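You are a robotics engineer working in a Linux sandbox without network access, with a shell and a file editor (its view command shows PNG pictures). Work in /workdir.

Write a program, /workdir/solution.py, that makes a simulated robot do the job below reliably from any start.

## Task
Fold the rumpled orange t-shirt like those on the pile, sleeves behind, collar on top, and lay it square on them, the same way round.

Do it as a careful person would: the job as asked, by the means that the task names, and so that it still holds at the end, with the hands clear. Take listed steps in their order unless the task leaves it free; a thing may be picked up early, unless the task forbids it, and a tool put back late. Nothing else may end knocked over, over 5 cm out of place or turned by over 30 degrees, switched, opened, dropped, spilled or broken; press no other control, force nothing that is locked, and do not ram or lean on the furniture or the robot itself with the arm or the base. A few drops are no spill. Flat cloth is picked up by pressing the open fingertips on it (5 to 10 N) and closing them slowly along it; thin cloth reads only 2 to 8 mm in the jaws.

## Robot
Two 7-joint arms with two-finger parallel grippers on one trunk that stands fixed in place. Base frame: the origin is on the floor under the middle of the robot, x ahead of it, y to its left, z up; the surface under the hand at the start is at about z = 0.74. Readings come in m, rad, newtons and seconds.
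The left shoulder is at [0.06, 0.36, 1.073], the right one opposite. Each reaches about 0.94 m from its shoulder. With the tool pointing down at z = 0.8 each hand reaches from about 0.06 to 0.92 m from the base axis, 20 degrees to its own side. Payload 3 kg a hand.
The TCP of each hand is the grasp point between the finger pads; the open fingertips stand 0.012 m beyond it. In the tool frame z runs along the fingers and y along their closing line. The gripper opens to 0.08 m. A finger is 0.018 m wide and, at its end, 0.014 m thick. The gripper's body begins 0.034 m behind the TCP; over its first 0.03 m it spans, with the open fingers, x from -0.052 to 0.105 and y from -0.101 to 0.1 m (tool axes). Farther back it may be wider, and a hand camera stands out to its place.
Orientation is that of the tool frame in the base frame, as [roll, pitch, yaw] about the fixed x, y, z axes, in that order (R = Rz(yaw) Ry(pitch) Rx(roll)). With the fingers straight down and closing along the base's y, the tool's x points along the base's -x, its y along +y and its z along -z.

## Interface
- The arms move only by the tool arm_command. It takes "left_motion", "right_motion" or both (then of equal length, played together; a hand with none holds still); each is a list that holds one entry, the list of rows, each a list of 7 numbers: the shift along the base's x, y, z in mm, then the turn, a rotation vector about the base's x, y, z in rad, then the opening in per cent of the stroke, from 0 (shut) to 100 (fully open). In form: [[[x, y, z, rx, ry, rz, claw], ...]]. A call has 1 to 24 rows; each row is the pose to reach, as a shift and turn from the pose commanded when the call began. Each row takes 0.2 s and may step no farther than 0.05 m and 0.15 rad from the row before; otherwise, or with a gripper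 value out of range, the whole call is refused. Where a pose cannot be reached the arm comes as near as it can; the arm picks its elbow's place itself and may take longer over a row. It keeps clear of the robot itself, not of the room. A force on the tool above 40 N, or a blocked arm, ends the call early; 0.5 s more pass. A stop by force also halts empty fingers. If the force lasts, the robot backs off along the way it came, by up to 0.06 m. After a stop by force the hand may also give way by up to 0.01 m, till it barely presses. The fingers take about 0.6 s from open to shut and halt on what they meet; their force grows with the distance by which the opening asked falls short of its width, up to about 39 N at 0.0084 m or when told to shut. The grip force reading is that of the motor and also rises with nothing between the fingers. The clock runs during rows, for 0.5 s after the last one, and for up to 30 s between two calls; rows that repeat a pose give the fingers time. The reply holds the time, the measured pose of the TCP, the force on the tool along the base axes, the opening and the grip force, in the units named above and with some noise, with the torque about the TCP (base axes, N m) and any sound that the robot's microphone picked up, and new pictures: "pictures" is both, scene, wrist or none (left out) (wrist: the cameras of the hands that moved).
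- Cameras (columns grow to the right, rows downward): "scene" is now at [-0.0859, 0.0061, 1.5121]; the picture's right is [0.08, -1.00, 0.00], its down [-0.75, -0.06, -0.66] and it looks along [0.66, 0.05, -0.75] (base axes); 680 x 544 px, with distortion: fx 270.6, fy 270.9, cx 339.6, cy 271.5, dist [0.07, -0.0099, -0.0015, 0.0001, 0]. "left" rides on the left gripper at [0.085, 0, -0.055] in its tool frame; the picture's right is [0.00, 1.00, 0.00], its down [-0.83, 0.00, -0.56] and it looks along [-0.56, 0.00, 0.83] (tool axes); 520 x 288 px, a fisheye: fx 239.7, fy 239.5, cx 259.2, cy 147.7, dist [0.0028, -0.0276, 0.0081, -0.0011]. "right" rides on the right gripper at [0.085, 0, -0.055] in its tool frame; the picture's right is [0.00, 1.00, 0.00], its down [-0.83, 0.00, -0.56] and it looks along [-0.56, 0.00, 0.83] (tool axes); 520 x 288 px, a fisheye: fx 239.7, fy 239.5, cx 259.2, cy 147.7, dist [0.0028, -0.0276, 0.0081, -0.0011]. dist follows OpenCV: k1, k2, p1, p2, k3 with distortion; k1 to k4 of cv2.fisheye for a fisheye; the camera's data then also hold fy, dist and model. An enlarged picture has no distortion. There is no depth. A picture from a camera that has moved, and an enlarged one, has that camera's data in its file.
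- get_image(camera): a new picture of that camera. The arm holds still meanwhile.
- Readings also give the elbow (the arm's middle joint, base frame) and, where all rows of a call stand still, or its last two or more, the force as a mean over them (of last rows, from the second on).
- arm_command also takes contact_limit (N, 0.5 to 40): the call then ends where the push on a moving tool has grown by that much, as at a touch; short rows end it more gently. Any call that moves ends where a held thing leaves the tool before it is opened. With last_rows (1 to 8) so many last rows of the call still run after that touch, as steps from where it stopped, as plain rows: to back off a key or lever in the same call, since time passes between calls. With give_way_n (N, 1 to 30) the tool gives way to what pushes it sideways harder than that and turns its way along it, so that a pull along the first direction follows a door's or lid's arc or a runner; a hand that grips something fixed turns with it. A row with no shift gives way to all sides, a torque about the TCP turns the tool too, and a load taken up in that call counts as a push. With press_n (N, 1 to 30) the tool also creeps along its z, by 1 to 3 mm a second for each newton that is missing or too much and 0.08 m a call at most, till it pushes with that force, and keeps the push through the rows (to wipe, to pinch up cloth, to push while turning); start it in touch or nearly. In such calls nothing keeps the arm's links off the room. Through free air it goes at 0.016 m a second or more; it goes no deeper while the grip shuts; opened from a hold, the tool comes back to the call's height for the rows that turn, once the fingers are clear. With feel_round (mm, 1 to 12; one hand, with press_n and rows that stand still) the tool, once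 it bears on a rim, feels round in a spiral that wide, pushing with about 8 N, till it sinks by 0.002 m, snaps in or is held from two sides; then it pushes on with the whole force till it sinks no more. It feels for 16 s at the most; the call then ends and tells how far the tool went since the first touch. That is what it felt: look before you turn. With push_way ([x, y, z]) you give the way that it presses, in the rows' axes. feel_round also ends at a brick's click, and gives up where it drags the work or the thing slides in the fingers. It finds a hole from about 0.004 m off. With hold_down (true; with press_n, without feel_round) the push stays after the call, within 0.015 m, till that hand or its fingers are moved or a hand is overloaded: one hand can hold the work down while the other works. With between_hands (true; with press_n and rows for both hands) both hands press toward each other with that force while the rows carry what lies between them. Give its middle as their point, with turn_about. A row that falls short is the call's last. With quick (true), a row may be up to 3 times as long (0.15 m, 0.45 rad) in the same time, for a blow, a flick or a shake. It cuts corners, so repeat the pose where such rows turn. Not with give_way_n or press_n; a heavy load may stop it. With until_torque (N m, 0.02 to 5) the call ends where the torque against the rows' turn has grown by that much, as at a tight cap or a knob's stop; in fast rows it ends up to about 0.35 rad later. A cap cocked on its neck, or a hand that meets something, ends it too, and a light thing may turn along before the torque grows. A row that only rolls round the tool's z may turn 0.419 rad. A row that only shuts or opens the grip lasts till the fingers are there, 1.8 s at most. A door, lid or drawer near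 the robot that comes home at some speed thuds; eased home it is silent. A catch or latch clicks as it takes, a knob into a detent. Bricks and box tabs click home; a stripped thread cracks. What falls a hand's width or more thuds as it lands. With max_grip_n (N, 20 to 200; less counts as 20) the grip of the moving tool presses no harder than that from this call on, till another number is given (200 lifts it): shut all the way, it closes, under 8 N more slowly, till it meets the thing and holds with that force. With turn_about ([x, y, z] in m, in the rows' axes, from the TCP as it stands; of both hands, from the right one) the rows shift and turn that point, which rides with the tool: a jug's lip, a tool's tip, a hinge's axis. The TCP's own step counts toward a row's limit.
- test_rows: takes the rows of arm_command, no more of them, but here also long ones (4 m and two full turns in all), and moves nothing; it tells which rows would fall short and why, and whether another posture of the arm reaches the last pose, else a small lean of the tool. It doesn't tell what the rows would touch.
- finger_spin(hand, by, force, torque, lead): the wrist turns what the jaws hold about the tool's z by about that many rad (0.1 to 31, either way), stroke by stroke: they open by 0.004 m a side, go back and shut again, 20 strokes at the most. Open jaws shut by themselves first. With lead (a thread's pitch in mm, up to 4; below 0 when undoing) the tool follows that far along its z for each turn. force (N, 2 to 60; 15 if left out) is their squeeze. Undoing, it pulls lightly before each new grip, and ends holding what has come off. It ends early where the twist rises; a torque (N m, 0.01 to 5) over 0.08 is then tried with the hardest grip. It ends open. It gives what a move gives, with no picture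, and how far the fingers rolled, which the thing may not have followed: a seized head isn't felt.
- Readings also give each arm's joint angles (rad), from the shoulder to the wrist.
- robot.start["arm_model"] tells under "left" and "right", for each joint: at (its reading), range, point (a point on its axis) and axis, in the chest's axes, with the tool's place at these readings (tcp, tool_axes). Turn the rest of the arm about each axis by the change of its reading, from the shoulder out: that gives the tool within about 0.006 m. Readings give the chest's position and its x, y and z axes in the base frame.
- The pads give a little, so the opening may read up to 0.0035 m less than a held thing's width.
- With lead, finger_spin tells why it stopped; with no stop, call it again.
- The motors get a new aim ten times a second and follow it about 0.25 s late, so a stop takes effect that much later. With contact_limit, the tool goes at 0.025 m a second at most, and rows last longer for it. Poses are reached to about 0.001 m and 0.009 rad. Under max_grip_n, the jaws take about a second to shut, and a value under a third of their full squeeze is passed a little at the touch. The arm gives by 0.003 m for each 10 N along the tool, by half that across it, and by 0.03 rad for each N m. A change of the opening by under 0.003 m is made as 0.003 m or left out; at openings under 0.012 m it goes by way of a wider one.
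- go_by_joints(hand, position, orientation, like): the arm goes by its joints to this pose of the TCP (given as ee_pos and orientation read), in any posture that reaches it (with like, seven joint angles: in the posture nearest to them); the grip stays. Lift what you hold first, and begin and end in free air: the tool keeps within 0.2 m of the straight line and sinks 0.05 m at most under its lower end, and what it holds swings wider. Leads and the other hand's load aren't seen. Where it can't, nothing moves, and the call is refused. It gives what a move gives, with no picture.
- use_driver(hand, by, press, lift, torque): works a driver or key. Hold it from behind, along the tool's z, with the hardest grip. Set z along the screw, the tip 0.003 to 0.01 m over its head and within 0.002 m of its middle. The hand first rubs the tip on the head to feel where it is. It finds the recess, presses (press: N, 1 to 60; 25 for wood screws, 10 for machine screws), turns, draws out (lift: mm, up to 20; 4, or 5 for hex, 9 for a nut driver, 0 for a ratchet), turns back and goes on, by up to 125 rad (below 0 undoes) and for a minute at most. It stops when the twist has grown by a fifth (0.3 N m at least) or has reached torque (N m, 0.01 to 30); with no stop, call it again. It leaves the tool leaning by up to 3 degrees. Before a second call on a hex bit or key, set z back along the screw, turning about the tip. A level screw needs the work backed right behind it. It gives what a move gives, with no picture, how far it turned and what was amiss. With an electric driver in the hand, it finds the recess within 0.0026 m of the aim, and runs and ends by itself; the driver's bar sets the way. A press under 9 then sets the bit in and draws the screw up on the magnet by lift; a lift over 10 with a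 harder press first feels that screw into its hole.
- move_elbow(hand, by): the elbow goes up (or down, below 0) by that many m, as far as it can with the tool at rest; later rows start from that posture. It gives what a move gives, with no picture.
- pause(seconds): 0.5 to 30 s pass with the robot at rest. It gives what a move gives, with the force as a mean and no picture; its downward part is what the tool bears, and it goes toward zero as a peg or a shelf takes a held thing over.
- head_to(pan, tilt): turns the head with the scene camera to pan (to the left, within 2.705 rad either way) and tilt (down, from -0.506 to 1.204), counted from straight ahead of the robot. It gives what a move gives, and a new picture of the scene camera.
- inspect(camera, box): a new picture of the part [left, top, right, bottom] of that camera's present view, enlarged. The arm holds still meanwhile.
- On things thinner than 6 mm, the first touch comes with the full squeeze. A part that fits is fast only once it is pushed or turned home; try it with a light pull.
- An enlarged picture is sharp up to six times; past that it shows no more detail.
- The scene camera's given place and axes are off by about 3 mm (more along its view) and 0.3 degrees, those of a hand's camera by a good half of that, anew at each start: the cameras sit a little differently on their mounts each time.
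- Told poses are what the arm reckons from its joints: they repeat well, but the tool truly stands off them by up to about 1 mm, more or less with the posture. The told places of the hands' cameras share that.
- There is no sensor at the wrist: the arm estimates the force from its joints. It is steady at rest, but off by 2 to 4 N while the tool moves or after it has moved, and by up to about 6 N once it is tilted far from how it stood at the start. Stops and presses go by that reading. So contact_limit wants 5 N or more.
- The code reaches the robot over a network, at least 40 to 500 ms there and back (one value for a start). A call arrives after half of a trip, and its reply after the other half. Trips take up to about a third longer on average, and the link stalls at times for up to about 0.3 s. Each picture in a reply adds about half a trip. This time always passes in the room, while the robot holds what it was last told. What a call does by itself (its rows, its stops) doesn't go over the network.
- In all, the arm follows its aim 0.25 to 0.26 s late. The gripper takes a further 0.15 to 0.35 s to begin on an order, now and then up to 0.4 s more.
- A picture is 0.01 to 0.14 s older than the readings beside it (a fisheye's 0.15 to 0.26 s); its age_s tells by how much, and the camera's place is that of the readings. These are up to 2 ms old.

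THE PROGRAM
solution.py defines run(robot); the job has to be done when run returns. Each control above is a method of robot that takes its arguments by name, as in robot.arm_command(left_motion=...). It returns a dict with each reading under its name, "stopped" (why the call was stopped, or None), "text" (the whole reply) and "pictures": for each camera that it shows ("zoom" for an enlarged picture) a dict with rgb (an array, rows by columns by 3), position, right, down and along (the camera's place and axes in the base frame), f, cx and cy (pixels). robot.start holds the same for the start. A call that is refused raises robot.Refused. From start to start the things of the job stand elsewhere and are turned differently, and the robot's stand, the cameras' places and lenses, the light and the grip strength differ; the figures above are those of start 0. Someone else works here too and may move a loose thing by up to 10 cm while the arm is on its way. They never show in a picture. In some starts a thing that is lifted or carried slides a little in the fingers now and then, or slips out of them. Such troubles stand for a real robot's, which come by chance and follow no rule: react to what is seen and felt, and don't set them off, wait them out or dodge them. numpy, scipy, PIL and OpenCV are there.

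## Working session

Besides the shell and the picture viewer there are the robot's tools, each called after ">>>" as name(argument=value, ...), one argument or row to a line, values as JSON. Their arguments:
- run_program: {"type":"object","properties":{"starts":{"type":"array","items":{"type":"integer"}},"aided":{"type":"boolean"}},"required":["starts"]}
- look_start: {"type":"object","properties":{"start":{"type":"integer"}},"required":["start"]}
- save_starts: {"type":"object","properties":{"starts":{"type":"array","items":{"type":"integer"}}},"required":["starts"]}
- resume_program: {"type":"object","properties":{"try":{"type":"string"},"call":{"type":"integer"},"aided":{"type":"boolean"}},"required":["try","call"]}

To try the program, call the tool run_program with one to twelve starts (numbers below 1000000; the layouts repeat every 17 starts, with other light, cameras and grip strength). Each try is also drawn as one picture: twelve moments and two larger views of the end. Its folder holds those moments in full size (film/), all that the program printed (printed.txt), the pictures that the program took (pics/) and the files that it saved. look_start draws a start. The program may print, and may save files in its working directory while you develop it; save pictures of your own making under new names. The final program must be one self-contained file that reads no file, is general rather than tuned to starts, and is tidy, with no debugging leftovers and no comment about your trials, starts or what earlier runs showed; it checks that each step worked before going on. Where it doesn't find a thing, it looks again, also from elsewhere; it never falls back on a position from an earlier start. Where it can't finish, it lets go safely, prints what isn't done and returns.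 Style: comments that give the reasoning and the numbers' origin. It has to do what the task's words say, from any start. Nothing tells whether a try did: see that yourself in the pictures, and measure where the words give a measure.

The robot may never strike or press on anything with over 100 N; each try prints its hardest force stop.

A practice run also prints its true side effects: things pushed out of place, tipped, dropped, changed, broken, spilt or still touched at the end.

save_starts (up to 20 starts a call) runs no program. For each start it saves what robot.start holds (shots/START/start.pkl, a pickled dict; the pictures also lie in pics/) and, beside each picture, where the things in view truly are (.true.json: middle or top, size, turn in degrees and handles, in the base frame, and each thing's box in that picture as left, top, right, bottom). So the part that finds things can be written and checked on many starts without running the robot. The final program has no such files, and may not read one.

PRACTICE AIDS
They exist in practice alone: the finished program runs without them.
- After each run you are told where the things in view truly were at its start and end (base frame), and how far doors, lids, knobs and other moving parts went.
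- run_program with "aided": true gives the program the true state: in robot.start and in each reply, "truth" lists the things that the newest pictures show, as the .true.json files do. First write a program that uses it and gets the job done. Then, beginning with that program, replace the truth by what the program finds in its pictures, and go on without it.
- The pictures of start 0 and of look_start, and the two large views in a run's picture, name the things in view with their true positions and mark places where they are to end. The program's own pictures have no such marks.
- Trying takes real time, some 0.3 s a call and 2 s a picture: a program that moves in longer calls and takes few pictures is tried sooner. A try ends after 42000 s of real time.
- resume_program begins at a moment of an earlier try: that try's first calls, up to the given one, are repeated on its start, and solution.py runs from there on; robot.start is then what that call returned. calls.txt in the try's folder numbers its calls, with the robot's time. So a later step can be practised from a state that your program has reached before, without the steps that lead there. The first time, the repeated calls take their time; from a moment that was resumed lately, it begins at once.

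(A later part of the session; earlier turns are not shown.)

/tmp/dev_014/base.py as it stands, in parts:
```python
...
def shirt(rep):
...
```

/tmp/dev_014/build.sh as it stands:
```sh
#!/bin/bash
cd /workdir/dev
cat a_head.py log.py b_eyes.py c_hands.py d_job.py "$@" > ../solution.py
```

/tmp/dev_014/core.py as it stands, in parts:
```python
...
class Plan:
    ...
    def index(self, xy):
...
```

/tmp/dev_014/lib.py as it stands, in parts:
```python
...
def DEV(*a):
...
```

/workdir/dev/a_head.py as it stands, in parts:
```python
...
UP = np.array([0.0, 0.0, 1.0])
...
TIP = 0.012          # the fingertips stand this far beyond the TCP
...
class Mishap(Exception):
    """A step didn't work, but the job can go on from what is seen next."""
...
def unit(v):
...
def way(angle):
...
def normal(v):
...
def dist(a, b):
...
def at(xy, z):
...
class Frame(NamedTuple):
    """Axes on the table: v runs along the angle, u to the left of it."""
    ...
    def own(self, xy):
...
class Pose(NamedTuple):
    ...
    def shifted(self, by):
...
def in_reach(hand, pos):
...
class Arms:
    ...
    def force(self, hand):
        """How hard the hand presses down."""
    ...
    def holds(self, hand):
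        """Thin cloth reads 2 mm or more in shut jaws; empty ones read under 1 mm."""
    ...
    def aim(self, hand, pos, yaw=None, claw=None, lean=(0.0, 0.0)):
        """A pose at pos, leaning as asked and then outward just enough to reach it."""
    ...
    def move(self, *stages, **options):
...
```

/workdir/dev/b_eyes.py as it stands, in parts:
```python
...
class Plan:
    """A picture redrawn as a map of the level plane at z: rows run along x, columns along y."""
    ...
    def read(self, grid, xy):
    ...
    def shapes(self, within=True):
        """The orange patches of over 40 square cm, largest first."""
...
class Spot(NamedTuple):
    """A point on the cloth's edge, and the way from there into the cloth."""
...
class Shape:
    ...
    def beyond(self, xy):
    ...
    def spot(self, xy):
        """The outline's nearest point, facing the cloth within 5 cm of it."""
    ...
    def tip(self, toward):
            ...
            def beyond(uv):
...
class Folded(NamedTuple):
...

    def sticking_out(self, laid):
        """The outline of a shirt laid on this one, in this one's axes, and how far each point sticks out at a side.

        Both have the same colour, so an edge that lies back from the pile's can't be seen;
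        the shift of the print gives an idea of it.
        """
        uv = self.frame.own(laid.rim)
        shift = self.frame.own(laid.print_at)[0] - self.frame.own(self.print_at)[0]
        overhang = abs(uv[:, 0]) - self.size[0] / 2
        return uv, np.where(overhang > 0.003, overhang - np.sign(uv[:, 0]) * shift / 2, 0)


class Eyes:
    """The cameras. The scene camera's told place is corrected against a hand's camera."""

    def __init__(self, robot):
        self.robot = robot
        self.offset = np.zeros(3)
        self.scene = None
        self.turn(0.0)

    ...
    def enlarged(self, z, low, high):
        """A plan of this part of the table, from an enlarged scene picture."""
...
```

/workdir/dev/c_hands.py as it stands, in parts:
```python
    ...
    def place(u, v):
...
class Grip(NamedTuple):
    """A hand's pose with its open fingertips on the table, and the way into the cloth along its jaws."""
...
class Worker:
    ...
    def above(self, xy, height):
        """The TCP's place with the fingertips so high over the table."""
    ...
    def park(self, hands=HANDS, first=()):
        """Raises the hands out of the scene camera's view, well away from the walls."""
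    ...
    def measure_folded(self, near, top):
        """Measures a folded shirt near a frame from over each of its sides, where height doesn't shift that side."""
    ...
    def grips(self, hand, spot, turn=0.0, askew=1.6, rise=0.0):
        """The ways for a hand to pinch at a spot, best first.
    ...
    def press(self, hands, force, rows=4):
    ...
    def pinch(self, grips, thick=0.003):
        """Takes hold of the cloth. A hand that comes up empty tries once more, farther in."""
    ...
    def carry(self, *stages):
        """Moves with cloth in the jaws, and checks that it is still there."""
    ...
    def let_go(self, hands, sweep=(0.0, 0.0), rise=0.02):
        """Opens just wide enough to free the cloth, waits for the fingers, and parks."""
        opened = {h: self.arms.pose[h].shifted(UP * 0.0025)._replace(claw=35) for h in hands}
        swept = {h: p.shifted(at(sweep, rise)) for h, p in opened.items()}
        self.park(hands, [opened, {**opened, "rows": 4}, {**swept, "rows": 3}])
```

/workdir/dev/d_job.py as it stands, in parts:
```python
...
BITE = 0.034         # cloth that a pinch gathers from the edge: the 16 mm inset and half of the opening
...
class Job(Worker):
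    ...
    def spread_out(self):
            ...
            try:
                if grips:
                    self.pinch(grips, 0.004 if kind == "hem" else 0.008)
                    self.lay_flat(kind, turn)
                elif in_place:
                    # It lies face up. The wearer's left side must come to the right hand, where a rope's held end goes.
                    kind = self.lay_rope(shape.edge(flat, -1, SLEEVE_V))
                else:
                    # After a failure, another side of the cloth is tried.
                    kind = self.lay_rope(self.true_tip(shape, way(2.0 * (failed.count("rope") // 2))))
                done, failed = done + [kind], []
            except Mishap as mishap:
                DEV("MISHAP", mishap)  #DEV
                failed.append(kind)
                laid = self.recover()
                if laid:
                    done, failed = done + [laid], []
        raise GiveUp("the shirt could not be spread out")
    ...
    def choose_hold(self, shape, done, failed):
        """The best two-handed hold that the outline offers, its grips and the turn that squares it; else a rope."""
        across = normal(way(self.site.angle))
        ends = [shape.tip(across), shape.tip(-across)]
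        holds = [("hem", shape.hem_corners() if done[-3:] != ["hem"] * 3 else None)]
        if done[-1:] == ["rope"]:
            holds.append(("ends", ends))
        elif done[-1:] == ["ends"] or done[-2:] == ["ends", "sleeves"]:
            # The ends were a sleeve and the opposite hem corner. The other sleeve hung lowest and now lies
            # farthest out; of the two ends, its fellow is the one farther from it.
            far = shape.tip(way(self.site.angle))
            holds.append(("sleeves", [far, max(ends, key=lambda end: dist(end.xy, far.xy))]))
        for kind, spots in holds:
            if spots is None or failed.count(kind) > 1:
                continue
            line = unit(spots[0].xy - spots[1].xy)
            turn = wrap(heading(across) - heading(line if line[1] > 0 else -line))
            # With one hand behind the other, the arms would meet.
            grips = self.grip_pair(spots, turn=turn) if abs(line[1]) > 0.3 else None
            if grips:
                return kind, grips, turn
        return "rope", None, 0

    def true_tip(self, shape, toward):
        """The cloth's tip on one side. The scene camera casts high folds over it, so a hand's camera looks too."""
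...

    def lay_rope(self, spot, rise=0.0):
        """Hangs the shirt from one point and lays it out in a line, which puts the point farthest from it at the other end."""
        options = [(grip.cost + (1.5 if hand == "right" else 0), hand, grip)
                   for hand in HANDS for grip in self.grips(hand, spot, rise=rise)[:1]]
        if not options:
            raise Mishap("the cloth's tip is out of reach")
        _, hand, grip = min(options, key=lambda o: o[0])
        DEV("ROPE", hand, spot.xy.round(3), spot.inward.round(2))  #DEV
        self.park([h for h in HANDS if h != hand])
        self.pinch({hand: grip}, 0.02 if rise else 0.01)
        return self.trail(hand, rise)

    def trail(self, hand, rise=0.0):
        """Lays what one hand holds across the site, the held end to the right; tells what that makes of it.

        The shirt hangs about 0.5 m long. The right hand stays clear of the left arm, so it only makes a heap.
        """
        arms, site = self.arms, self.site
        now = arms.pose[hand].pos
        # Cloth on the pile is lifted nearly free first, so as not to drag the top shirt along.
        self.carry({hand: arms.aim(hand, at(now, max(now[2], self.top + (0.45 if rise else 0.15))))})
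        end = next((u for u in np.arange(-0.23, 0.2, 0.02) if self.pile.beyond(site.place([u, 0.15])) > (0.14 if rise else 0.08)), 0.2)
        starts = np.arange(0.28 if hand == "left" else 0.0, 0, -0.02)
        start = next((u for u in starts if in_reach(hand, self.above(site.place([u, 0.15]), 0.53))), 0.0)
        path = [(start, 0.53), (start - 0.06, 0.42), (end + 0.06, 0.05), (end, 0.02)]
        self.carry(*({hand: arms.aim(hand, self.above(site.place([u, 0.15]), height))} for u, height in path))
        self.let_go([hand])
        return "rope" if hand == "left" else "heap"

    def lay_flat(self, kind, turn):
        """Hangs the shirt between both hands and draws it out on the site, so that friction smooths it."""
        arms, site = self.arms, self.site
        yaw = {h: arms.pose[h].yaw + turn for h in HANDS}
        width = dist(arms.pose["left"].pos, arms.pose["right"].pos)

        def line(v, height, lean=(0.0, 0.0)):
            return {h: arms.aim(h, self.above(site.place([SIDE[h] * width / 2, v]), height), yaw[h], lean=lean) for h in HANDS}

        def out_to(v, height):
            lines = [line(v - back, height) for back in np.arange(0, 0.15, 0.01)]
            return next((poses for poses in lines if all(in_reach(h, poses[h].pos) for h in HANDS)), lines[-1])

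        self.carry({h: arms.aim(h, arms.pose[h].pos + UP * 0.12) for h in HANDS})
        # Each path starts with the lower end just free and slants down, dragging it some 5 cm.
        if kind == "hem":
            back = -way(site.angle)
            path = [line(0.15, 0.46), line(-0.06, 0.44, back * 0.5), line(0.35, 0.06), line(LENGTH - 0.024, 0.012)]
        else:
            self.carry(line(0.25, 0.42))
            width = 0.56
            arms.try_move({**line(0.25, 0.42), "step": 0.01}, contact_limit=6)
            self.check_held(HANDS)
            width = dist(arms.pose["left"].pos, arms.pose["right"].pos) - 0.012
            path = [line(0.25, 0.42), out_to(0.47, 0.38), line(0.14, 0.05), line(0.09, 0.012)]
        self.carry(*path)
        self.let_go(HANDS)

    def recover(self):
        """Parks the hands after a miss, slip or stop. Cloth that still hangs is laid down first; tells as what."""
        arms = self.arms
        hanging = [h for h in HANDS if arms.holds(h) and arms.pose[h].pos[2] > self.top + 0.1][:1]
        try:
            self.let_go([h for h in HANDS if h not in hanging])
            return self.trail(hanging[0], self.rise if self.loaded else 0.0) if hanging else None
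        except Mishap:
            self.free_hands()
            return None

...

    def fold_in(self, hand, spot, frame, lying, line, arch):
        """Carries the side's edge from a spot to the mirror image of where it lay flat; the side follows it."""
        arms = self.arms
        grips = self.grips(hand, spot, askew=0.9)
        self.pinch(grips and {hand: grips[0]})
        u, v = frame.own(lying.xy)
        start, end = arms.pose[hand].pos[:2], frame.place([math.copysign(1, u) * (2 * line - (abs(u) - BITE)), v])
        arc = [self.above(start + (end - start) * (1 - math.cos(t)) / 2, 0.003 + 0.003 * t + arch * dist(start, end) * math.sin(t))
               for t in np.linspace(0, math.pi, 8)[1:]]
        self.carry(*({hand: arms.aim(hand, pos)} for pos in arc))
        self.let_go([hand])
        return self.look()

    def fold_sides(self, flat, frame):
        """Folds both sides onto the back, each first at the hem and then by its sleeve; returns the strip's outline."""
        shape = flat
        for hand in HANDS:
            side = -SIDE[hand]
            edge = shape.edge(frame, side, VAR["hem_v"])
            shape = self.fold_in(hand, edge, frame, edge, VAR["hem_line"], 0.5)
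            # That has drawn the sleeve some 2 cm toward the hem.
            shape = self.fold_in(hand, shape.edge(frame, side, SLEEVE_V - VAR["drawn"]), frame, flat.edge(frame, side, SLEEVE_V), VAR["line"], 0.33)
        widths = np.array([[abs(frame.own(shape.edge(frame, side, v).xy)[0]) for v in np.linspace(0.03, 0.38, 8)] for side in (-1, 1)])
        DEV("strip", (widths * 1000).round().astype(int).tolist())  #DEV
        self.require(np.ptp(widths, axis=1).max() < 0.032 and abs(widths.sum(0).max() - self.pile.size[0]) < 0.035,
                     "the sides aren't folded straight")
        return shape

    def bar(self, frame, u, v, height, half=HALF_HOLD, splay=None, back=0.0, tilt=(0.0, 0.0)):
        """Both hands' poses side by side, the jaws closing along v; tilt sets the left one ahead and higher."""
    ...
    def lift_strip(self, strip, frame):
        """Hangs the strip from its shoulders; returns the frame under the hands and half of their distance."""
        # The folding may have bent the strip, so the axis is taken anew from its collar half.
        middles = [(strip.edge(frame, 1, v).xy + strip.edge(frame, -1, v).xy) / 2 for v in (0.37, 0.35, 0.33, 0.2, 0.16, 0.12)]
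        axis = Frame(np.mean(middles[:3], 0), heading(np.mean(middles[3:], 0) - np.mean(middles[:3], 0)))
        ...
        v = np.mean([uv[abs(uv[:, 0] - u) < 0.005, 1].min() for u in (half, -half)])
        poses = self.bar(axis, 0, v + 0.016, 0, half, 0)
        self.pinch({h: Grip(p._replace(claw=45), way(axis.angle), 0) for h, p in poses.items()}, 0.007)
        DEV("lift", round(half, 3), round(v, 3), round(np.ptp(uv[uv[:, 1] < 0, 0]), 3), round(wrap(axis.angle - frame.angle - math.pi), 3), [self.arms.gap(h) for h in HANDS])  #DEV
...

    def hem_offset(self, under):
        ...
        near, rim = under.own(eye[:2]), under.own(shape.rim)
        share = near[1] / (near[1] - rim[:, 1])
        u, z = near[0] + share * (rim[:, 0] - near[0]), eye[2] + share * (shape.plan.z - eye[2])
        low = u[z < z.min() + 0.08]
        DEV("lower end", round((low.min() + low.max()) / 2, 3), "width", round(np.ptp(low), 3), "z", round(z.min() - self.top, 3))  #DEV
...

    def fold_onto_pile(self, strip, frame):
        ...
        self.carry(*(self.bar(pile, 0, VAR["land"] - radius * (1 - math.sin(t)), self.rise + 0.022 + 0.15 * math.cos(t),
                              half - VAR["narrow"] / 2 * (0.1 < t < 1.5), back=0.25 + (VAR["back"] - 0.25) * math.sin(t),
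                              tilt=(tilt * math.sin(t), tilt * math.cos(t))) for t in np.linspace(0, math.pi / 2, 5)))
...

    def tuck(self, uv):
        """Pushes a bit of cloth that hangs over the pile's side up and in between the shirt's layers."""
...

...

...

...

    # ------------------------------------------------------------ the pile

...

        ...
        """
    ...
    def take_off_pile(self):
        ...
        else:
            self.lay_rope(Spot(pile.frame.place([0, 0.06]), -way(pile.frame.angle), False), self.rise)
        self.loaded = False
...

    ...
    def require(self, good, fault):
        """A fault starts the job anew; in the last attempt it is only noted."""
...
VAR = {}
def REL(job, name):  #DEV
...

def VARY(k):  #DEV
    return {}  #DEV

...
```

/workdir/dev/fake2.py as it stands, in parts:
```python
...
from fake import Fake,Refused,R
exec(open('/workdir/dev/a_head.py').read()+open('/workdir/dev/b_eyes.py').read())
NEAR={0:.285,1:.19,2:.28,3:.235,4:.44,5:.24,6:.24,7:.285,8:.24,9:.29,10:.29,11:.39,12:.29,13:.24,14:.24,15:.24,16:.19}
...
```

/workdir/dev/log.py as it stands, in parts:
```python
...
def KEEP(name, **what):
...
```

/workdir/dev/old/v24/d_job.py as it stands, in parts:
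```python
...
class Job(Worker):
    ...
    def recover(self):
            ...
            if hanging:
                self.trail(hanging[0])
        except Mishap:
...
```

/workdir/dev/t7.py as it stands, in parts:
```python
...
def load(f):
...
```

```bash
cd /workdir; mkdir -p dev/old/v35 && cp dev/{a_head,b_eyes,c_hands,d_job,log}.py dev/old/v35/ && python3 - <<'EOF'
import re
p='dev/d_job.py'; s=open(p).read()
def rep(a,b,n=1):
    global s
    assert s.count(a)==n,(a,s.count(a)); s=s.replace(a,b)

# ropes: a short one is taken again by its free end; the right hand lays its rope along the site
rep('''                    # After a failure, another side of the cloth is tried.
                    kind = self.lay_rope(self.true_tip(shape, way(2.0 * (failed.count("rope") // 2))))''',
'''                    # What hung lowest is a true tip of the shirt. After a failure, another side is tried.
                    free_end = self.site.angle + (math.pi / 2 if done[-1:] == ["rope"] else 0)
                    kind = self.lay_rope(self.true_tip(shape, way(free_end + 2.0 * (failed.count("rope") // 2))))''')
rep('''        if done[-1:] == ["rope"]:
            holds.append(("ends", ends))
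''','''        if done[-1:] == ["rope"]:
            DEV("   rope length", round(dist(ends[0].xy, ends[1].xy), 3))  #DEV
            # A rope from a sleeve to the opposite hem corner is 0.47 m long, one from the collar 0.41 m.
            if dist(ends[0].xy, ends[1].xy) > VAR["rope"] or done[-2:] == ["rope"] * 2:
                holds.append(("ends", ends))
''')
a=s.index('    def lay_rope('); b=s.index('    def lay_flat(')
s=s[:a]+'''    def lay_rope(self, spot, rise=0.0):
        """Hangs the shirt from one point and lays it out in a line, which puts the point farthest from it at the other end."""
        # The left hand lays the better rope, but over the pile it would meet the right arm.
        options = [(grip.cost + 1.5 * (hand == ("left" if self.loaded else "right")), hand, grip)
                   for hand in HANDS for grip in self.grips(hand, spot, rise=rise)[:1]]
        if not options:
            raise Mishap("the cloth's tip is out of reach")
        _, hand, grip = min(options, key=lambda o: o[0])
        DEV("ROPE", hand, spot.xy.round(3), spot.inward.round(2))  #DEV
        self.park([h for h in HANDS if h != hand])
        self.pinch({hand: grip}, 0.02 if rise else 0.01)
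        return self.trail(hand)

    def trail(self, hand):
        """Lays down what one hand holds, which hangs about 0.5 m long; tells what that makes of it.

        The left hand lays a rope across the site, the held end to the right. The right hand would
        meet the left arm on that path, so it draws a tail along the site, the free end far out.
        """
        arms, site = self.arms, self.site
        now = arms.pose[hand].pos
        # Cloth on the pile is lifted nearly free first, so as not to drag the top shirt along.
        self.carry({hand: arms.aim(hand, at(now, max(now[2], self.top + (0.45 if self.loaded else 0.15))))})
        across = hand == "left" and not self.loaded
        line = site.place([(u, 0.15) for u in np.arange(0.28, -0.24, -0.02)] if across else [(0, v) for v in np.arange(0.44, 0.05, -0.02)])
        line = line[self.pile.beyond(line) > 0.08]
        start = next((xy for xy in line if in_reach(hand, self.above(xy, 0.53))), line[-1])
        ahead = unit(line[-1] - line[0]) * 0.06
        path = [(start, 0.53), (start + ahead, 0.42), (line[-1] - ahead, 0.05), (line[-1], 0.02)]
        self.carry(*({hand: arms.aim(hand, self.above(xy, height))} for xy, height in path))
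        self.let_go([hand])
        return "rope" if across else "tail"

'''+s[b:]
rep("self.trail(hanging[0], self.rise if self.loaded else 0.0)","self.trail(hanging[0])")

# side folds
rep("def fold_in(self, hand, spot, frame, lying, line, arch):","def fold_in(self, hand, spot, frame, lying, line, arch, up=0.0):")
rep("(abs(u) - BITE)), v])","(abs(u) - BITE)), v + up])")
rep('VAR["line"], 0.33)','VAR["line"], 0.33, VAR["up"])')

# shoulder pinch
rep('''        poses = self.bar(axis, 0, v + 0.016, 0, half, 0)
        self.pinch({h: Grip(p._replace(claw=45), way(axis.angle), 0) for h, p in poses.items()}, 0.007)''',
'''        poses = self.bar(axis, 0, v + VAR["claw"] * 0.0004 - 0.002, 0, half, 0)
        self.pinch({h: Grip(p._replace(claw=VAR["claw"]), way(axis.angle) * VAR["travel"], 0) for h, p in poses.items()}, 0.007)''')
rep('''        share = near[1] / (near[1] - rim[:, 1])
        u, z = near[0] + share * (rim[:, 0] - near[0]), eye[2] + share * (shape.plan.z - eye[2])
''','''        z = eye[2] + near[1] / (near[1] - rim[:, 1]) * (shape.plan.z - eye[2])
        # The strip's sides curl back, about 25 mm behind that plane.
        u = near[0] + (near[1] - 0.025) / (near[1] - rim[:, 1]) * (rim[:, 0] - near[0])
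''')
rep('''half - VAR["narrow"] / 2 * (0.1 < t < 1.5),''','''half - (VAR["narrow"] if t < 1.5 else VAR["narrow_end"]) / 2 * (t > 0.1),''')

a=s.index('    def tuck('); b=s.index('    # ------------------------------------------------------------ the pile')
s=s[:a]+'''    def stroke(self):
        """Strokes the chest toward the collar with two fingertips, which draws out a pleat."""
        arms, pile = self.arms, self.pile.frame

        def pose(height):
            return {"right": arms.aim("right", self.above(pile.place([0, VAR["stroke_v"]]), self.rise + height), pile.angle, 45)}

        arms.move(pose(0.15), pose(0.05), {**pose(0.028), "rows": 2})
        self.press(["right"], 5)
        DEV("   stroke at", round(arms.pose["right"].pos[2] - TIP - self.pile.top, 4), arms.force("right"))  #DEV
        end = arms.pose["right"].shifted(at(way(pile.angle) * VAR["stroke"], 0))
        arms.move({"right": end, "rows": 5}, press_n=4, push_way=[0, 0, -1])
        arms.move({"right": arms.pose["right"].shifted(UP * 0.02), "rows": 2}, pose(0.15))

    def check_on_pile(self):
        """Judges the shirt by its outline, its print and its shading; a pleat is stroked out."""
        pile = self.pile
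        for strokes_left in (2, 1, 0):
            self.park()  #DEV
            c = pile.frame.origin; KEEP("endraw", cam=self.eyes.enlarged(0.79, c - 0.16, c + 0.16).cam)  #DEV
            laid = self.measure_folded(pile.frame, pile.top + 0.03)
            uv = pile.frame.own(laid.rim)
            shift = pile.frame.own(laid.print_at) - pile.frame.own(pile.print_at)
            DEV("laid", "low", uv.min(0).round(3), "high", uv.max(0).round(3), "shift", shift.round(3), "top", round(laid.top - pile.top, 3), "out", pile.beyond(laid.rim).max().round(3), "shading", round(laid.shading, 3), round(pile.shading, 3))  #DEV
            REL(self, "laid")  #DEV
            if laid.shading < VAR["stroke_at"] * pile.shading or not strokes_left:
                break
            DEV("STROKE")  #DEV
            self.stroke()
        self.require(laid.top > pile.top + 0.008, "the shirt doesn't lie on the pile")
        self.require(pile.beyond(laid.rim).max() < 0.022 and abs(shift).max() < 0.021, "the shirt doesn't lie square on the pile")
        # Pleats and a rolled collar shade the chest 1.6 to 2.3 times as strongly as the pile's; smooth cloth up to 1.4 times.
        self.require(laid.shading < 1.5 * pile.shading, "the shirt's chest or collar isn't smooth")

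'''+s[b:]
rep("Spot(pile.frame.place([0, 0.06]),","Spot(pile.frame.place([0.04, 0.06]),")
rep('''def VARY(k):  #DEV
    return {}  #DEV''','''def VARY(k):  #DEV
    return [dict(claw=45, travel=1.0), dict(claw=56, travel=0.45)][k % 2]  #DEV''')
s=re.sub(r'VAR.update\(rounds=14.*', 'VAR.update(rounds=14, attempts=1, hem_v=0.045, hem_line=0.092, line=0.096, up=0.015, drawn=0.022, inset=0.016, claw=45, travel=1.0, spread=0.02, splay=0.28, narrow=0.02, narrow_end=0.012, back=0.45, hem=0.092, land=0.076, rise=0.02, near=0.29, wrist=0, stroke_at=1.15, stroke_v=0.025, stroke=0.018, rope=0.44)  #DEV', s)
open(p,'w').write(s)

p='dev/c_hands.py'; s=open(p).read()
rep('''        self.park(hands, [opened, {**opened, "rows": 4}, {**swept, "rows": 3}])''','''        # Straight up first, so that no finger drags the cloth aside.
        lifted = {h: p.shifted(UP * 0.04 * (p.pos[2] < self.top + 0.15)) for h, p in swept.items()}
        self.park(hands, [opened, {**opened, "rows": 4}, {**swept, "rows": 3}, lifted])''')
open(p,'w').write(s)

p='dev/b_eyes.py'; s=open(p).read()
a=s.index('    def sticking_out('); b=s.index('class Eyes')
s=s[:a].rstrip()+'\n\n\n'+s[b:]
open(p,'w').write(s)
EOF
grep -h -m1 -A3 "^HOLD ends" runs/035_start5*/full.txt | head -0; python3 - <<'EOF'
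import sys; sys.path.insert(0,'/workdir/dev')
EOF
dev/build.sh; cat dev/fake2.py | head -90; cat dev/lib.py
```

```text
"""Kinematic stand-in with a drawn shirt that goes through the stages."""
import sys,pickle,json,runpy,os
sys.path.insert(0,'/workdir/dev')
from fake import Fake,Refused,R
exec(open('/workdir/dev/a_head.py').read()+open('/workdir/dev/b_eyes.py').read())
NEAR={0:.285,1:.19,2:.28,3:.235,4:.44,5:.24,6:.24,7:.285,8:.24,9:.29,10:.29,11:.39,12:.29,13:.24,14:.24,15:.24,16:.19}
FULL=mirrored([(0,0),HEM_CORNER,(0.161,0.25),(0.2,0.249),SLEEVE_TIP,(0.144,0.392),(0.125,0.399),(0.08,0.414),NECK_BASE,(0.049,0.433),(0.034,0.425),(0.018,0.421),(0,0.42)])
RECT=lambda w,l:mirrored([(w/2,l/2),(w/2,-l/2)])
DISC=lambda r:way(np.arange(0,6.28,0.3)).T*r
class F2(Fake):
    def __init__(s,k):
        super().__init__(k); s.table=find_table(s.start['pictures']['scene']); T=s.start['truth']
        p=[t for t in T if 'yaw' in t][0]; s.pile=Frame(np.array(p['centre'][:2]),math.radians(p['yaw']+90))
        c=np.array([t for t in T if 'neck' in t][0]['centre'][:2]); s.cloth=[(c+DISC(0.1),0.743,None)]; s.stage='heap'; s.shut={h:False for h in HANDS}; s.minfar=9
    def draw(s,cam):
        im=np.full(cam['rgb'].shape,60,np.uint8); t=s.table
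        def poly(p,z,col):
            p=sampled(np.vstack([p,p[:1]]),0.004); cv2.fillPoly(im,[np.round(project(cam,np.c_[p,np.full(len(p),z)])*16).astype(np.int32)],col,cv2.LINE_AA,4)
        if cam.get('model')=='fisheye': im[:]=(170,160,140)
        else: poly(np.array([[t.near,t.right],[t.far,t.right],[t.far,t.left],[t.near,t.left]]),0.74,(170,160,140))
        O=(160,72,35)
        for z in(0.742,0.76,0.782): poly(s.pile.place(RECT(0.189,0.229)),z,O)
        poly(s.pile.place(DISC(0.044)+[0,-0.059]),0.782,(220,210,200))
        for p,z,pr in s.cloth:
            poly(p,z,O)
            if pr is not None: poly(pr+DISC(0.044),z,(220,210,200))
        return {**cam,'rgb':im}
    def cam(s,name):
        c=dict(s.start['pictures'][name])
        if name!='scene':
            r=R.from_euler('xyz',s.r[name+'_orientation'])
            c.update(position=s.r[name+'_ee_pos']+r.apply([0.085,0,-0.055]),right=r.apply([0,1,0]),down=r.apply(unit([-0.83,0,-0.56])),along=r.apply(unit([-0.56,0,0.83])))
        return c
    def get_image(s,camera): return {'pictures':{camera:s.draw(s.cam(camera))},'stopped':None}
    def head_to(s,pan,tilt): return {**s.r,'pictures':{'scene':s.draw(s.cam('scene'))}}
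    def inspect(s,camera,box):
        assert box[2]>box[0] and box[3]>box[1]
        c=s.cam(camera); k=min(680/(box[2]-box[0]+8),545/(box[3]-box[1]+8)); c.pop('dist'); c.pop('model')
        c.update(f=c['f']*k,fy=c['f']*k,cx=(c['cx']-box[0]+4)*k,cy=(c['cy']-box[1]+4)*k)
        return {'pictures':{'zoom':s.draw(c)},'stopped':None}
    def move_elbow(s,**k): return s.r
    def go_by_joints(s,**k): return s.r
    def arm_command(s,**kw):
        before={h:np.array(s.r[h+'_ee_pos'][:2]) for h in HANDS}
        p0=np.array(s.r['right_ee_pos']); r0=R.from_euler('xyz',s.r['right_orientation'])
        r=super().arm_command(**kw); rel=[]
        for h in HANDS:
            if h+'_motion' in kw:
                now=kw[h+'_motion'][0][-1][6]<1
                if s.shut[h] and not now: rel.append(h)
                s.shut[h]=now
        L,Rr=before['left'],before['right']; mid=(L+Rr)/2; a=heading(L-Rr)-math.pi/2
        if s.stage=='side2' and all(s.shut.values()) and r['left_ee_pos'][2]>1.1:
            L2,R2=np.array(r['left_ee_pos'][:2]),np.array(r['right_ee_pos'][:2])
            s.cloth=[(Frame((L2+R2)/2,heading(L2-R2)-math.pi/2).place(RECT(0.18,0.24)+[-0.01,0.18]),0.748,None)]; s.stage='packet'
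        if 'right_motion' in kw:
            rows=np.array(kw['right_motion'][0]); P3=p0+rows[:,:3]/1000; low=np.where((P3[:,2]<0.765)&(rows[:,6]>99))[0]
            if len(low)>6:
                ro=R.from_rotvec(rows[low[-1],3:6])*r0; ang=heading(ro.apply([0,1,0])[:2])-math.pi
                side=np.sign(ro.apply([0,0,1])[:2]@normal(way(ang))); old=s.pile
                s.pile=Frame(P3[low[-1],:2]+side*normal(way(ang))*0.131,wrap(ang)); print('  slid',s.pile)
                if s.stage=='placed': s.cloth=[(s.pile.place(old.own(p)),z,s.pile.place(old.own(pr))) for p,z,pr in s.cloth]
        if not rel:
            s.came=np.array(r['left_ee_pos'][:2])-L; return r
        nxt={'heap':'rope','rope':'diag','diag':'nohem','nohem':'flat','flat':'hem1','hem1':'side1','side1':'hem2','hem2':'side2','side2':'packet','packet':'placed','placed':'placed'}[s.stage]; s.stage=nxt; print('  stage',nxt,r['t'])
        P=FULL.copy(); z=0.743; pr=None
        if nxt=='rope': P=Frame(before[rel[0]],heading(s.came)).place(DISC(1)*[0.07,0.25]-[0,0.23])
        if nxt=='diag': P[:,1]=np.maximum(P[:,1],0.2); P=Frame(mid,a+0.5).place(P-[0.06,0.2])
        if nxt=='nohem': P[:,1]=np.minimum(P[:,1],0.37); P=Frame(mid,a+math.pi).place(P-[0,0.367])
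        if nxt=='flat': s.fr=Frame(mid+way(a)*0.024,a+math.pi)
        if nxt in('flat','hem1'): P=s.fr.place(P)
        if nxt in('side1','hem2'): P[:,0]=np.maximum(P[:,0],-0.092); P=s.fr.place(P)
        if nxt=='side2': P[:,0]=np.clip(P[:,0],-0.092,0.092); P=s.fr.place(P)
        if nxt=='packet': f=Frame(mid-way(a)*0.07,a); P=f.place(RECT(0.18,0.22)); z=0.76; pr=f.place([0,-0.055])
        if nxt=='placed': f=s.pile; P=f.place(np.array([(.095,.11),(.095,.02),(.115,0),(.095,-.02),(.095,-.11),(-.095,-.11),(-.11,-.03),(-.11,.03),(-.095,.11)])); z=0.8; pr=f.place([0,-0.055])
        s.cloth=[(P,z,pr)]; return r
if __name__=='__main__':
    os.makedirs('/tmp/fk',exist_ok=True); os.chdir('/tmp/fk')
    for k in [int(a) for a in sys.argv[1:] if a.isdigit()]:
        print('=====',k); runpy.run_path('/workdir/solution.py')['run'](F2(k)); os.system(f'cp full.txt full{k}.txt')
# offline access to the current program's perception
import os,sys,pickle,glob,re
os.chdir('/tmp/w')
src=''.join(open('/workdir/dev/'+f).read() for f in ('a_head.py','log.py','b_eyes.py','c_hands.py','d_job.py'))
exec(src,globals())
def DEV(*a):
    if VERBOSE: print(*a)
VERBOSE=True
def load(run,k,n):
    return pickle.load(open(glob.glob(f'/workdir/runs/{run}_start{k}/k{n:02d}_*.pkl')[0],'rb'))
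def save(im,name='a'): cv2.imwrite(f'/workdir/pics/{name}.png',np.ascontiguousarray(im[...,::-1]))
```

```bash
cd /workdir; cat > dev/t16.py <<'EOF'
import sys; sys.path.insert(0,'/workdir/dev')
from t7 import *
import re
for run in sys.argv[1:]:
  for dd in sorted(glob.glob(f'/workdir/runs/{run}_start*')):
    L=open(dd+'/full.txt').read().split('\n'); out=[]; look=None
    for l in L:
        m=re.match(r'\s+keep (\d+) look',l)
        if m: look=f'{dd}/k{int(m[1]):02d}_look.pkl'
        if l.startswith('HOLD'):
            if l.startswith('HOLD ends'):
                d=pickle.load(open(look,'rb')); p=Plan(d['cam'],0.743,d['lo'],d['hi'])
                xy,yaw,_=d['pile'][0]; f=Frame(np.array(xy),math.radians(yaw+90))
                s=p.shapes((abs(f.own(p.xy))-[.13,.16]).max(-1)>0)[0]; a=normal(way(d['site'][1]))
                out.append(f"ends[{dist(s.tip(a).xy,s.tip(-a).xy):.3f}]")
            else: out.append(l.split()[1])
        if l.startswith('FLAT'): out.append('FLAT')
    print(dd[-11:],' '.join(out))
EOF
python3 dev/t16.py 030 034 035; cd dev; python3 fake2.py 3 6 2>&1 | tail -30; grep -E "^(laid|STROKE|NOT|HOLD|RESTART)" /tmp/fk/full3.txt
```

```text
030_start34 rope ends[0.368] sleeves sleeves rope ends[0.477] hem FLAT
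030_start35 rope ends[0.486] hem FLAT
030_start36 rope ends[0.486] hem FLAT
030_start37 rope ends[0.463] sleeves sleeves rope ends[0.420] hem rope ends[0.395] sleeves hem FLAT
030_start38 
030_start40 rope ends[0.465] hem hem rope ends[0.407] rope ends[0.482] sleeves hem hem rope ends[0.476] sleeves hem FLAT
030_start41 rope ends[0.477] hem FLAT
030_start42 rope ends[0.489] hem FLAT
030_start46 rope ends[0.485] hem FLAT
030_start48 rope ends[0.495] sleeves hem FLAT
030_start49 rope ends[0.472] hem FLAT
030_start50 rope ends[0.471] hem FLAT
034_start17 rope ends[0.488] sleeves hem FLAT
034_start20 rope ends[0.488] hem FLAT
034_start21 rope ends[0.472] hem FLAT
034_start22 rope ends[0.471] hem FLAT
034_start26 rope ends[0.487] hem FLAT
034_start28 rope ends[0.478] hem FLAT
034_start35 rope ends[0.453] hem FLAT
034_start36 rope ends[0.481] sleeves sleeves rope
034_start41 rope ends[0.490] hem FLAT
034_start42 rope ends[0.486] sleeves hem FLAT
034_start46 rope ends[0.468] hem FLAT
034_start49 rope ends[0.460] hem FLAT
035_start51 rope ends[0.481] hem FLAT
035_start52 rope ends[0.473] hem FLAT
035_start53 rope ends[0.485] hem FLAT rope ends[0.421] sleeves sleeves rope ends[0.449] sleeves hem hem hem FLAT
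035_start55 rope ends[0.482] hem hem FLAT rope ends[0.429] sleeves sleeves rope ends[0.476] sleeves hem FLAT
035_start56 rope ends[0.473] hem FLAT
035_start57 rope ends[0.484] hem FLAT
035_start58 rope ends[0.461] hem FLAT rope ends[0.379] sleeves sleeves rope ends[0.495] sleeves hem FLAT
035_start61 rope ends[0.485] hem FLAT rope ends[0.394] sleeves sleeves hem FLAT
035_start64 rope ends[0.450] hem FLAT
035_start65 rope ends[0.472] hem FLAT
035_start67 rope ends[0.466] hem FLAT
035_start74 rope ends[0.480] hem FLAT rope ends[0.487] sleeves hem rope ends[0.455] sleeves sleeves rope ends[0.415] sleeves
===== 3
  stage rope 45.7
  stage diag 66.7
  stage nohem 88.9
  stage flat 109.8
  stage hem1 123.9
  stage side1 137.8
  stage hem2 152.3
  stage side2 167.4
  slid Frame(origin=array([ 0.48645844, -0.31315473]), angle=0.11520289839018893)
  stage placed 218.7
  slid Frame(origin=array([ 0.47906881, -0.39324864]), angle=-0.2447971016098105)
===== 6
  slid Frame(origin=array([ 0.43725323, -0.36931728]), angle=-0.1578883015444923)
  stage rope 63.0
  stage diag 84.2
  stage nohem 106.6
  stage flat 127.5
  stage hem1 141.6
  stage side1 155.5
  stage hem2 170.2
  stage side2 185.3
  slid Frame(origin=array([ 0.4640711 , -0.20083465]), angle=-0.1578883015444923)
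  stage placed 238.2
HOLD rope 0 
HOLD ends 0.01 
HOLD sleeves -0.64 
HOLD hem 0.0 
laid low [-0.111 -0.111] high [0.113 0.111] shift [-0.     0.004] top 0.018 out 0.017 shading 0.0 0.0
```

```bash
cd /workdir; cat > dev/y1.py <<'EOF'
_old=Job.check_on_pile
def _c(self):
    _old(self); self.stroke(); DEV("stroked")
    self.park(); self.lay_rope(Spot(self.pile.frame.place([0.04, 0.06]), -way(self.pile.frame.angle), False), self.rise); DEV("taken")
Job.check_on_pile=_c
EOF
dev/build.sh y1.py; cat dev/build.sh; cd dev; python3 fake2.py 3 4 0 13 2>&1 | grep -v stage; for k in 3 4 0 13; do sed -n '/^laid/,/^taken/p' /tmp/fk/full$k.txt | cut -c1-150 | grep -v "^   " | tail -7; done; cd ..; dev/build.sh
```

```text
#!/bin/bash
cd /workdir/dev
cat a_head.py log.py b_eyes.py c_hands.py d_job.py "$@" > ../solution.py
===== 3
  slid Frame(origin=array([ 0.48645844, -0.31315473]), angle=0.11520289839018893)
  slid Frame(origin=array([ 0.47906881, -0.39324864]), angle=-0.2447971016098105)
===== 4
  slid Frame(origin=array([ 0.66097557, -0.28198666]), angle=0.629752955129864)
  slid Frame(origin=array([ 0.72045878, -0.40391507]), angle=0.2797529551298634)
===== 0
  slid Frame(origin=array([ 0.47898793, -0.34809684]), angle=0.5586473071242857)
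  slid Frame(origin=array([ 0.52704254, -0.42492235]), angle=0.5586473071242866)
===== 13
  slid Frame(origin=array([ 0.52412624, -0.41789801]), angle=0.20927823919055832)
  slid Frame(origin=array([ 0.49698258, -0.29017848]), angle=0.20927823919055832)
[3s t=236.8] 4 rows {'press_n': 8, 'push_way': [0, 0, -1]}  | r [0.5257, -0.2681, 0.8181] err=0 yaw=1.69 lean=0.00 F=[0, 0, 6] gap=0.03600000000000000
[3s t=239.1] 8 rows   | r [0.5168, -0.2691, 0.8181] err=0 yaw=1.69 lean=0.00 F=[0, 0, 0] gap=0.004 g=25 q=[0.1, -0.0, 0.1, 2.3, 0.0, 0.9, np.float64(-
[3s t=241.4] 8 rows   | r [0.5168, -0.2691, 1.1925] err=0 yaw=1.69 lean=0.00 F=[0, 0, 0] gap=0.004 g=25 q=[0.1, -0.0, 0.1, 2.3, 0.0, 0.9, np.float64(-
[3s t=246.9] 24 rows   | r [0.4804, 0.078, 0.8045] err=0 yaw=1.69 lean=0.00 F=[0, 0, 0] gap=0.004 g=25 q=[0.1, -0.0, 0.1, 2.3, 0.0, 0.9, np.float64(-1
[3s t=248.0] 2 rows   | r [0.4207, 0.084, 0.7745] err=0 yaw=1.69 lean=0.00 F=[0, 0, 0] gap=0.004 g=25 q=[0.1, -0.0, 0.1, 2.3, 0.0, 0.9, np.float64(-0.
[3s t=253.3] 23 rows   | r [0.55, -0.38, 1.1025] err=0 yaw=0.50 lean=0.00 F=[0, 0, 0] gap=0.036000000000000004 g=0 q=[0.1, -0.0, 0.1, 2.3, 0.0, 0.9, n
taken
[3s t=246.8] 4 rows {'press_n': 8, 'push_way': [0, 0, -1]}  | r [0.6728, -0.2235, 0.8184] err=0 yaw=2.20 lean=0.00 F=[0, 0, 6] gap=0.03600000000000000
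[3s t=249.1] 8 rows   | r [0.6655, -0.2288, 0.8184] err=0 yaw=2.20 lean=0.00 F=[0, 0, 0] gap=0.004 g=25 q=[0.1, 0.1, 0.0, 2.1, -0.0, 1.0, np.float64(-
[3s t=251.4] 8 rows   | r [0.6655, -0.2288, 1.1925] err=0 yaw=2.20 lean=0.00 F=[0, 0, 0] gap=0.004 g=25 q=[0.1, 0.1, 0.0, 2.1, -0.0, 1.0, np.float64(-
[3s t=256.9] 24 rows   | r [0.555, 0.01, 0.8045] err=0 yaw=2.20 lean=0.00 F=[0, 0, 0] gap=0.004 g=25 q=[0.1, 0.1, 0.0, 2.1, -0.0, 1.0, np.float64(-1.6
[3s t=258.0] 2 rows   | r [0.495, 0.01, 0.7745] err=0 yaw=2.20 lean=0.00 F=[0, 0, 0] gap=0.004 g=25 q=[0.1, 0.1, 0.0, 2.1, -0.0, 1.0, np.float64(-1.5)
[3s t=263.5] 24 rows   | r [0.55, -0.38, 1.1025] err=0 yaw=0.50 lean=0.00 F=[0, 0, 0] gap=0.036000000000000004 g=0 q=[0.1, 0.1, 0.0, 2.1, -0.0, 1.0, n
taken
[3s t=239.0] 4 rows {'press_n': 8, 'push_way': [0, 0, -1]}  | r [0.495, -0.2907, 0.8186] err=0 yaw=2.13 lean=0.00 F=[0, 0, 6] gap=0.036000000000000004
[3s t=241.3] 8 rows   | r [0.4874, -0.2955, 0.8186] err=0 yaw=2.13 lean=0.00 F=[0, 0, 0] gap=0.004 g=25 q=[0.2, 0.2, 0.1, 1.9, -0.0, 1.0, np.float64(-
[3s t=243.6] 8 rows   | r [0.4874, -0.2955, 1.1925] err=0 yaw=2.13 lean=0.00 F=[0, 0, 0] gap=0.004 g=25 q=[0.2, 0.2, 0.1, 1.9, -0.0, 1.0, np.float64(-
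[3s t=249.1] 24 rows   | r [0.467, 0.05, 0.8045] err=0 yaw=2.13 lean=0.00 F=[0, 0, 0] gap=0.004 g=25 q=[0.2, 0.2, 0.1, 1.9, -0.0, 1.0, np.float64(-1.5
[3s t=250.2] 2 rows   | r [0.407, 0.05, 0.7745] err=0 yaw=2.13 lean=0.00 F=[0, 0, 0] gap=0.004 g=25 q=[0.2, 0.2, 0.1, 1.9, -0.0, 1.0, np.float64(-1.4)
[3s t=255.5] 23 rows   | r [0.55, -0.38, 1.1025] err=0 yaw=0.50 lean=0.00 F=[0, 0, 0] gap=0.036000000000000004 g=0 q=[0.2, 0.2, 0.1, 1.9, -0.0, 1.0, n
taken
[3s t=250.1] 4 rows {'press_n': 8, 'push_way': [0, 0, -1]}  | r [0.5316, -0.2416, 0.8185] err=0 yaw=1.78 lean=0.00 F=[0, 0, 6] gap=0.03600000000000000
[3s t=252.4] 8 rows   | r [0.5228, -0.2435, 0.8185] err=0 yaw=1.78 lean=0.00 F=[0, 0, 0] gap=0.004 g=25 q=[0.2, 0.0, 0.1, 2.0, -0.0, 1.1, np.float64(-
[3s t=254.7] 8 rows   | r [0.5228, -0.2435, 1.1925] err=0 yaw=1.78 lean=0.00 F=[0, 0, 0] gap=0.004 g=25 q=[0.2, 0.0, 0.1, 2.0, -0.0, 1.1, np.float64(-
[3s t=260.2] 24 rows   | r [0.435, 0.05, 0.7895] err=0 yaw=1.78 lean=0.00 F=[0, 0, 0] gap=0.004 g=25 q=[0.2, 0.0, 0.1, 2.0, -0.0, 1.1, np.float64(-1.1
[3s t=261.1] 1 rows   | r [0.405, 0.05, 0.7745] err=0 yaw=1.78 lean=0.00 F=[0, 0, 0] gap=0.004 g=25 q=[0.2, 0.0, 0.1, 2.0, -0.0, 1.1, np.float64(-1.0)
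[3s t=266.2] 22 rows   | r [0.55, -0.38, 1.1025] err=0 yaw=0.50 lean=0.00 F=[0, 0, 0] gap=0.036000000000000004 g=0 q=[0.2, 0.0, 0.1, 2.0, -0.0, 1.1, n
taken
```

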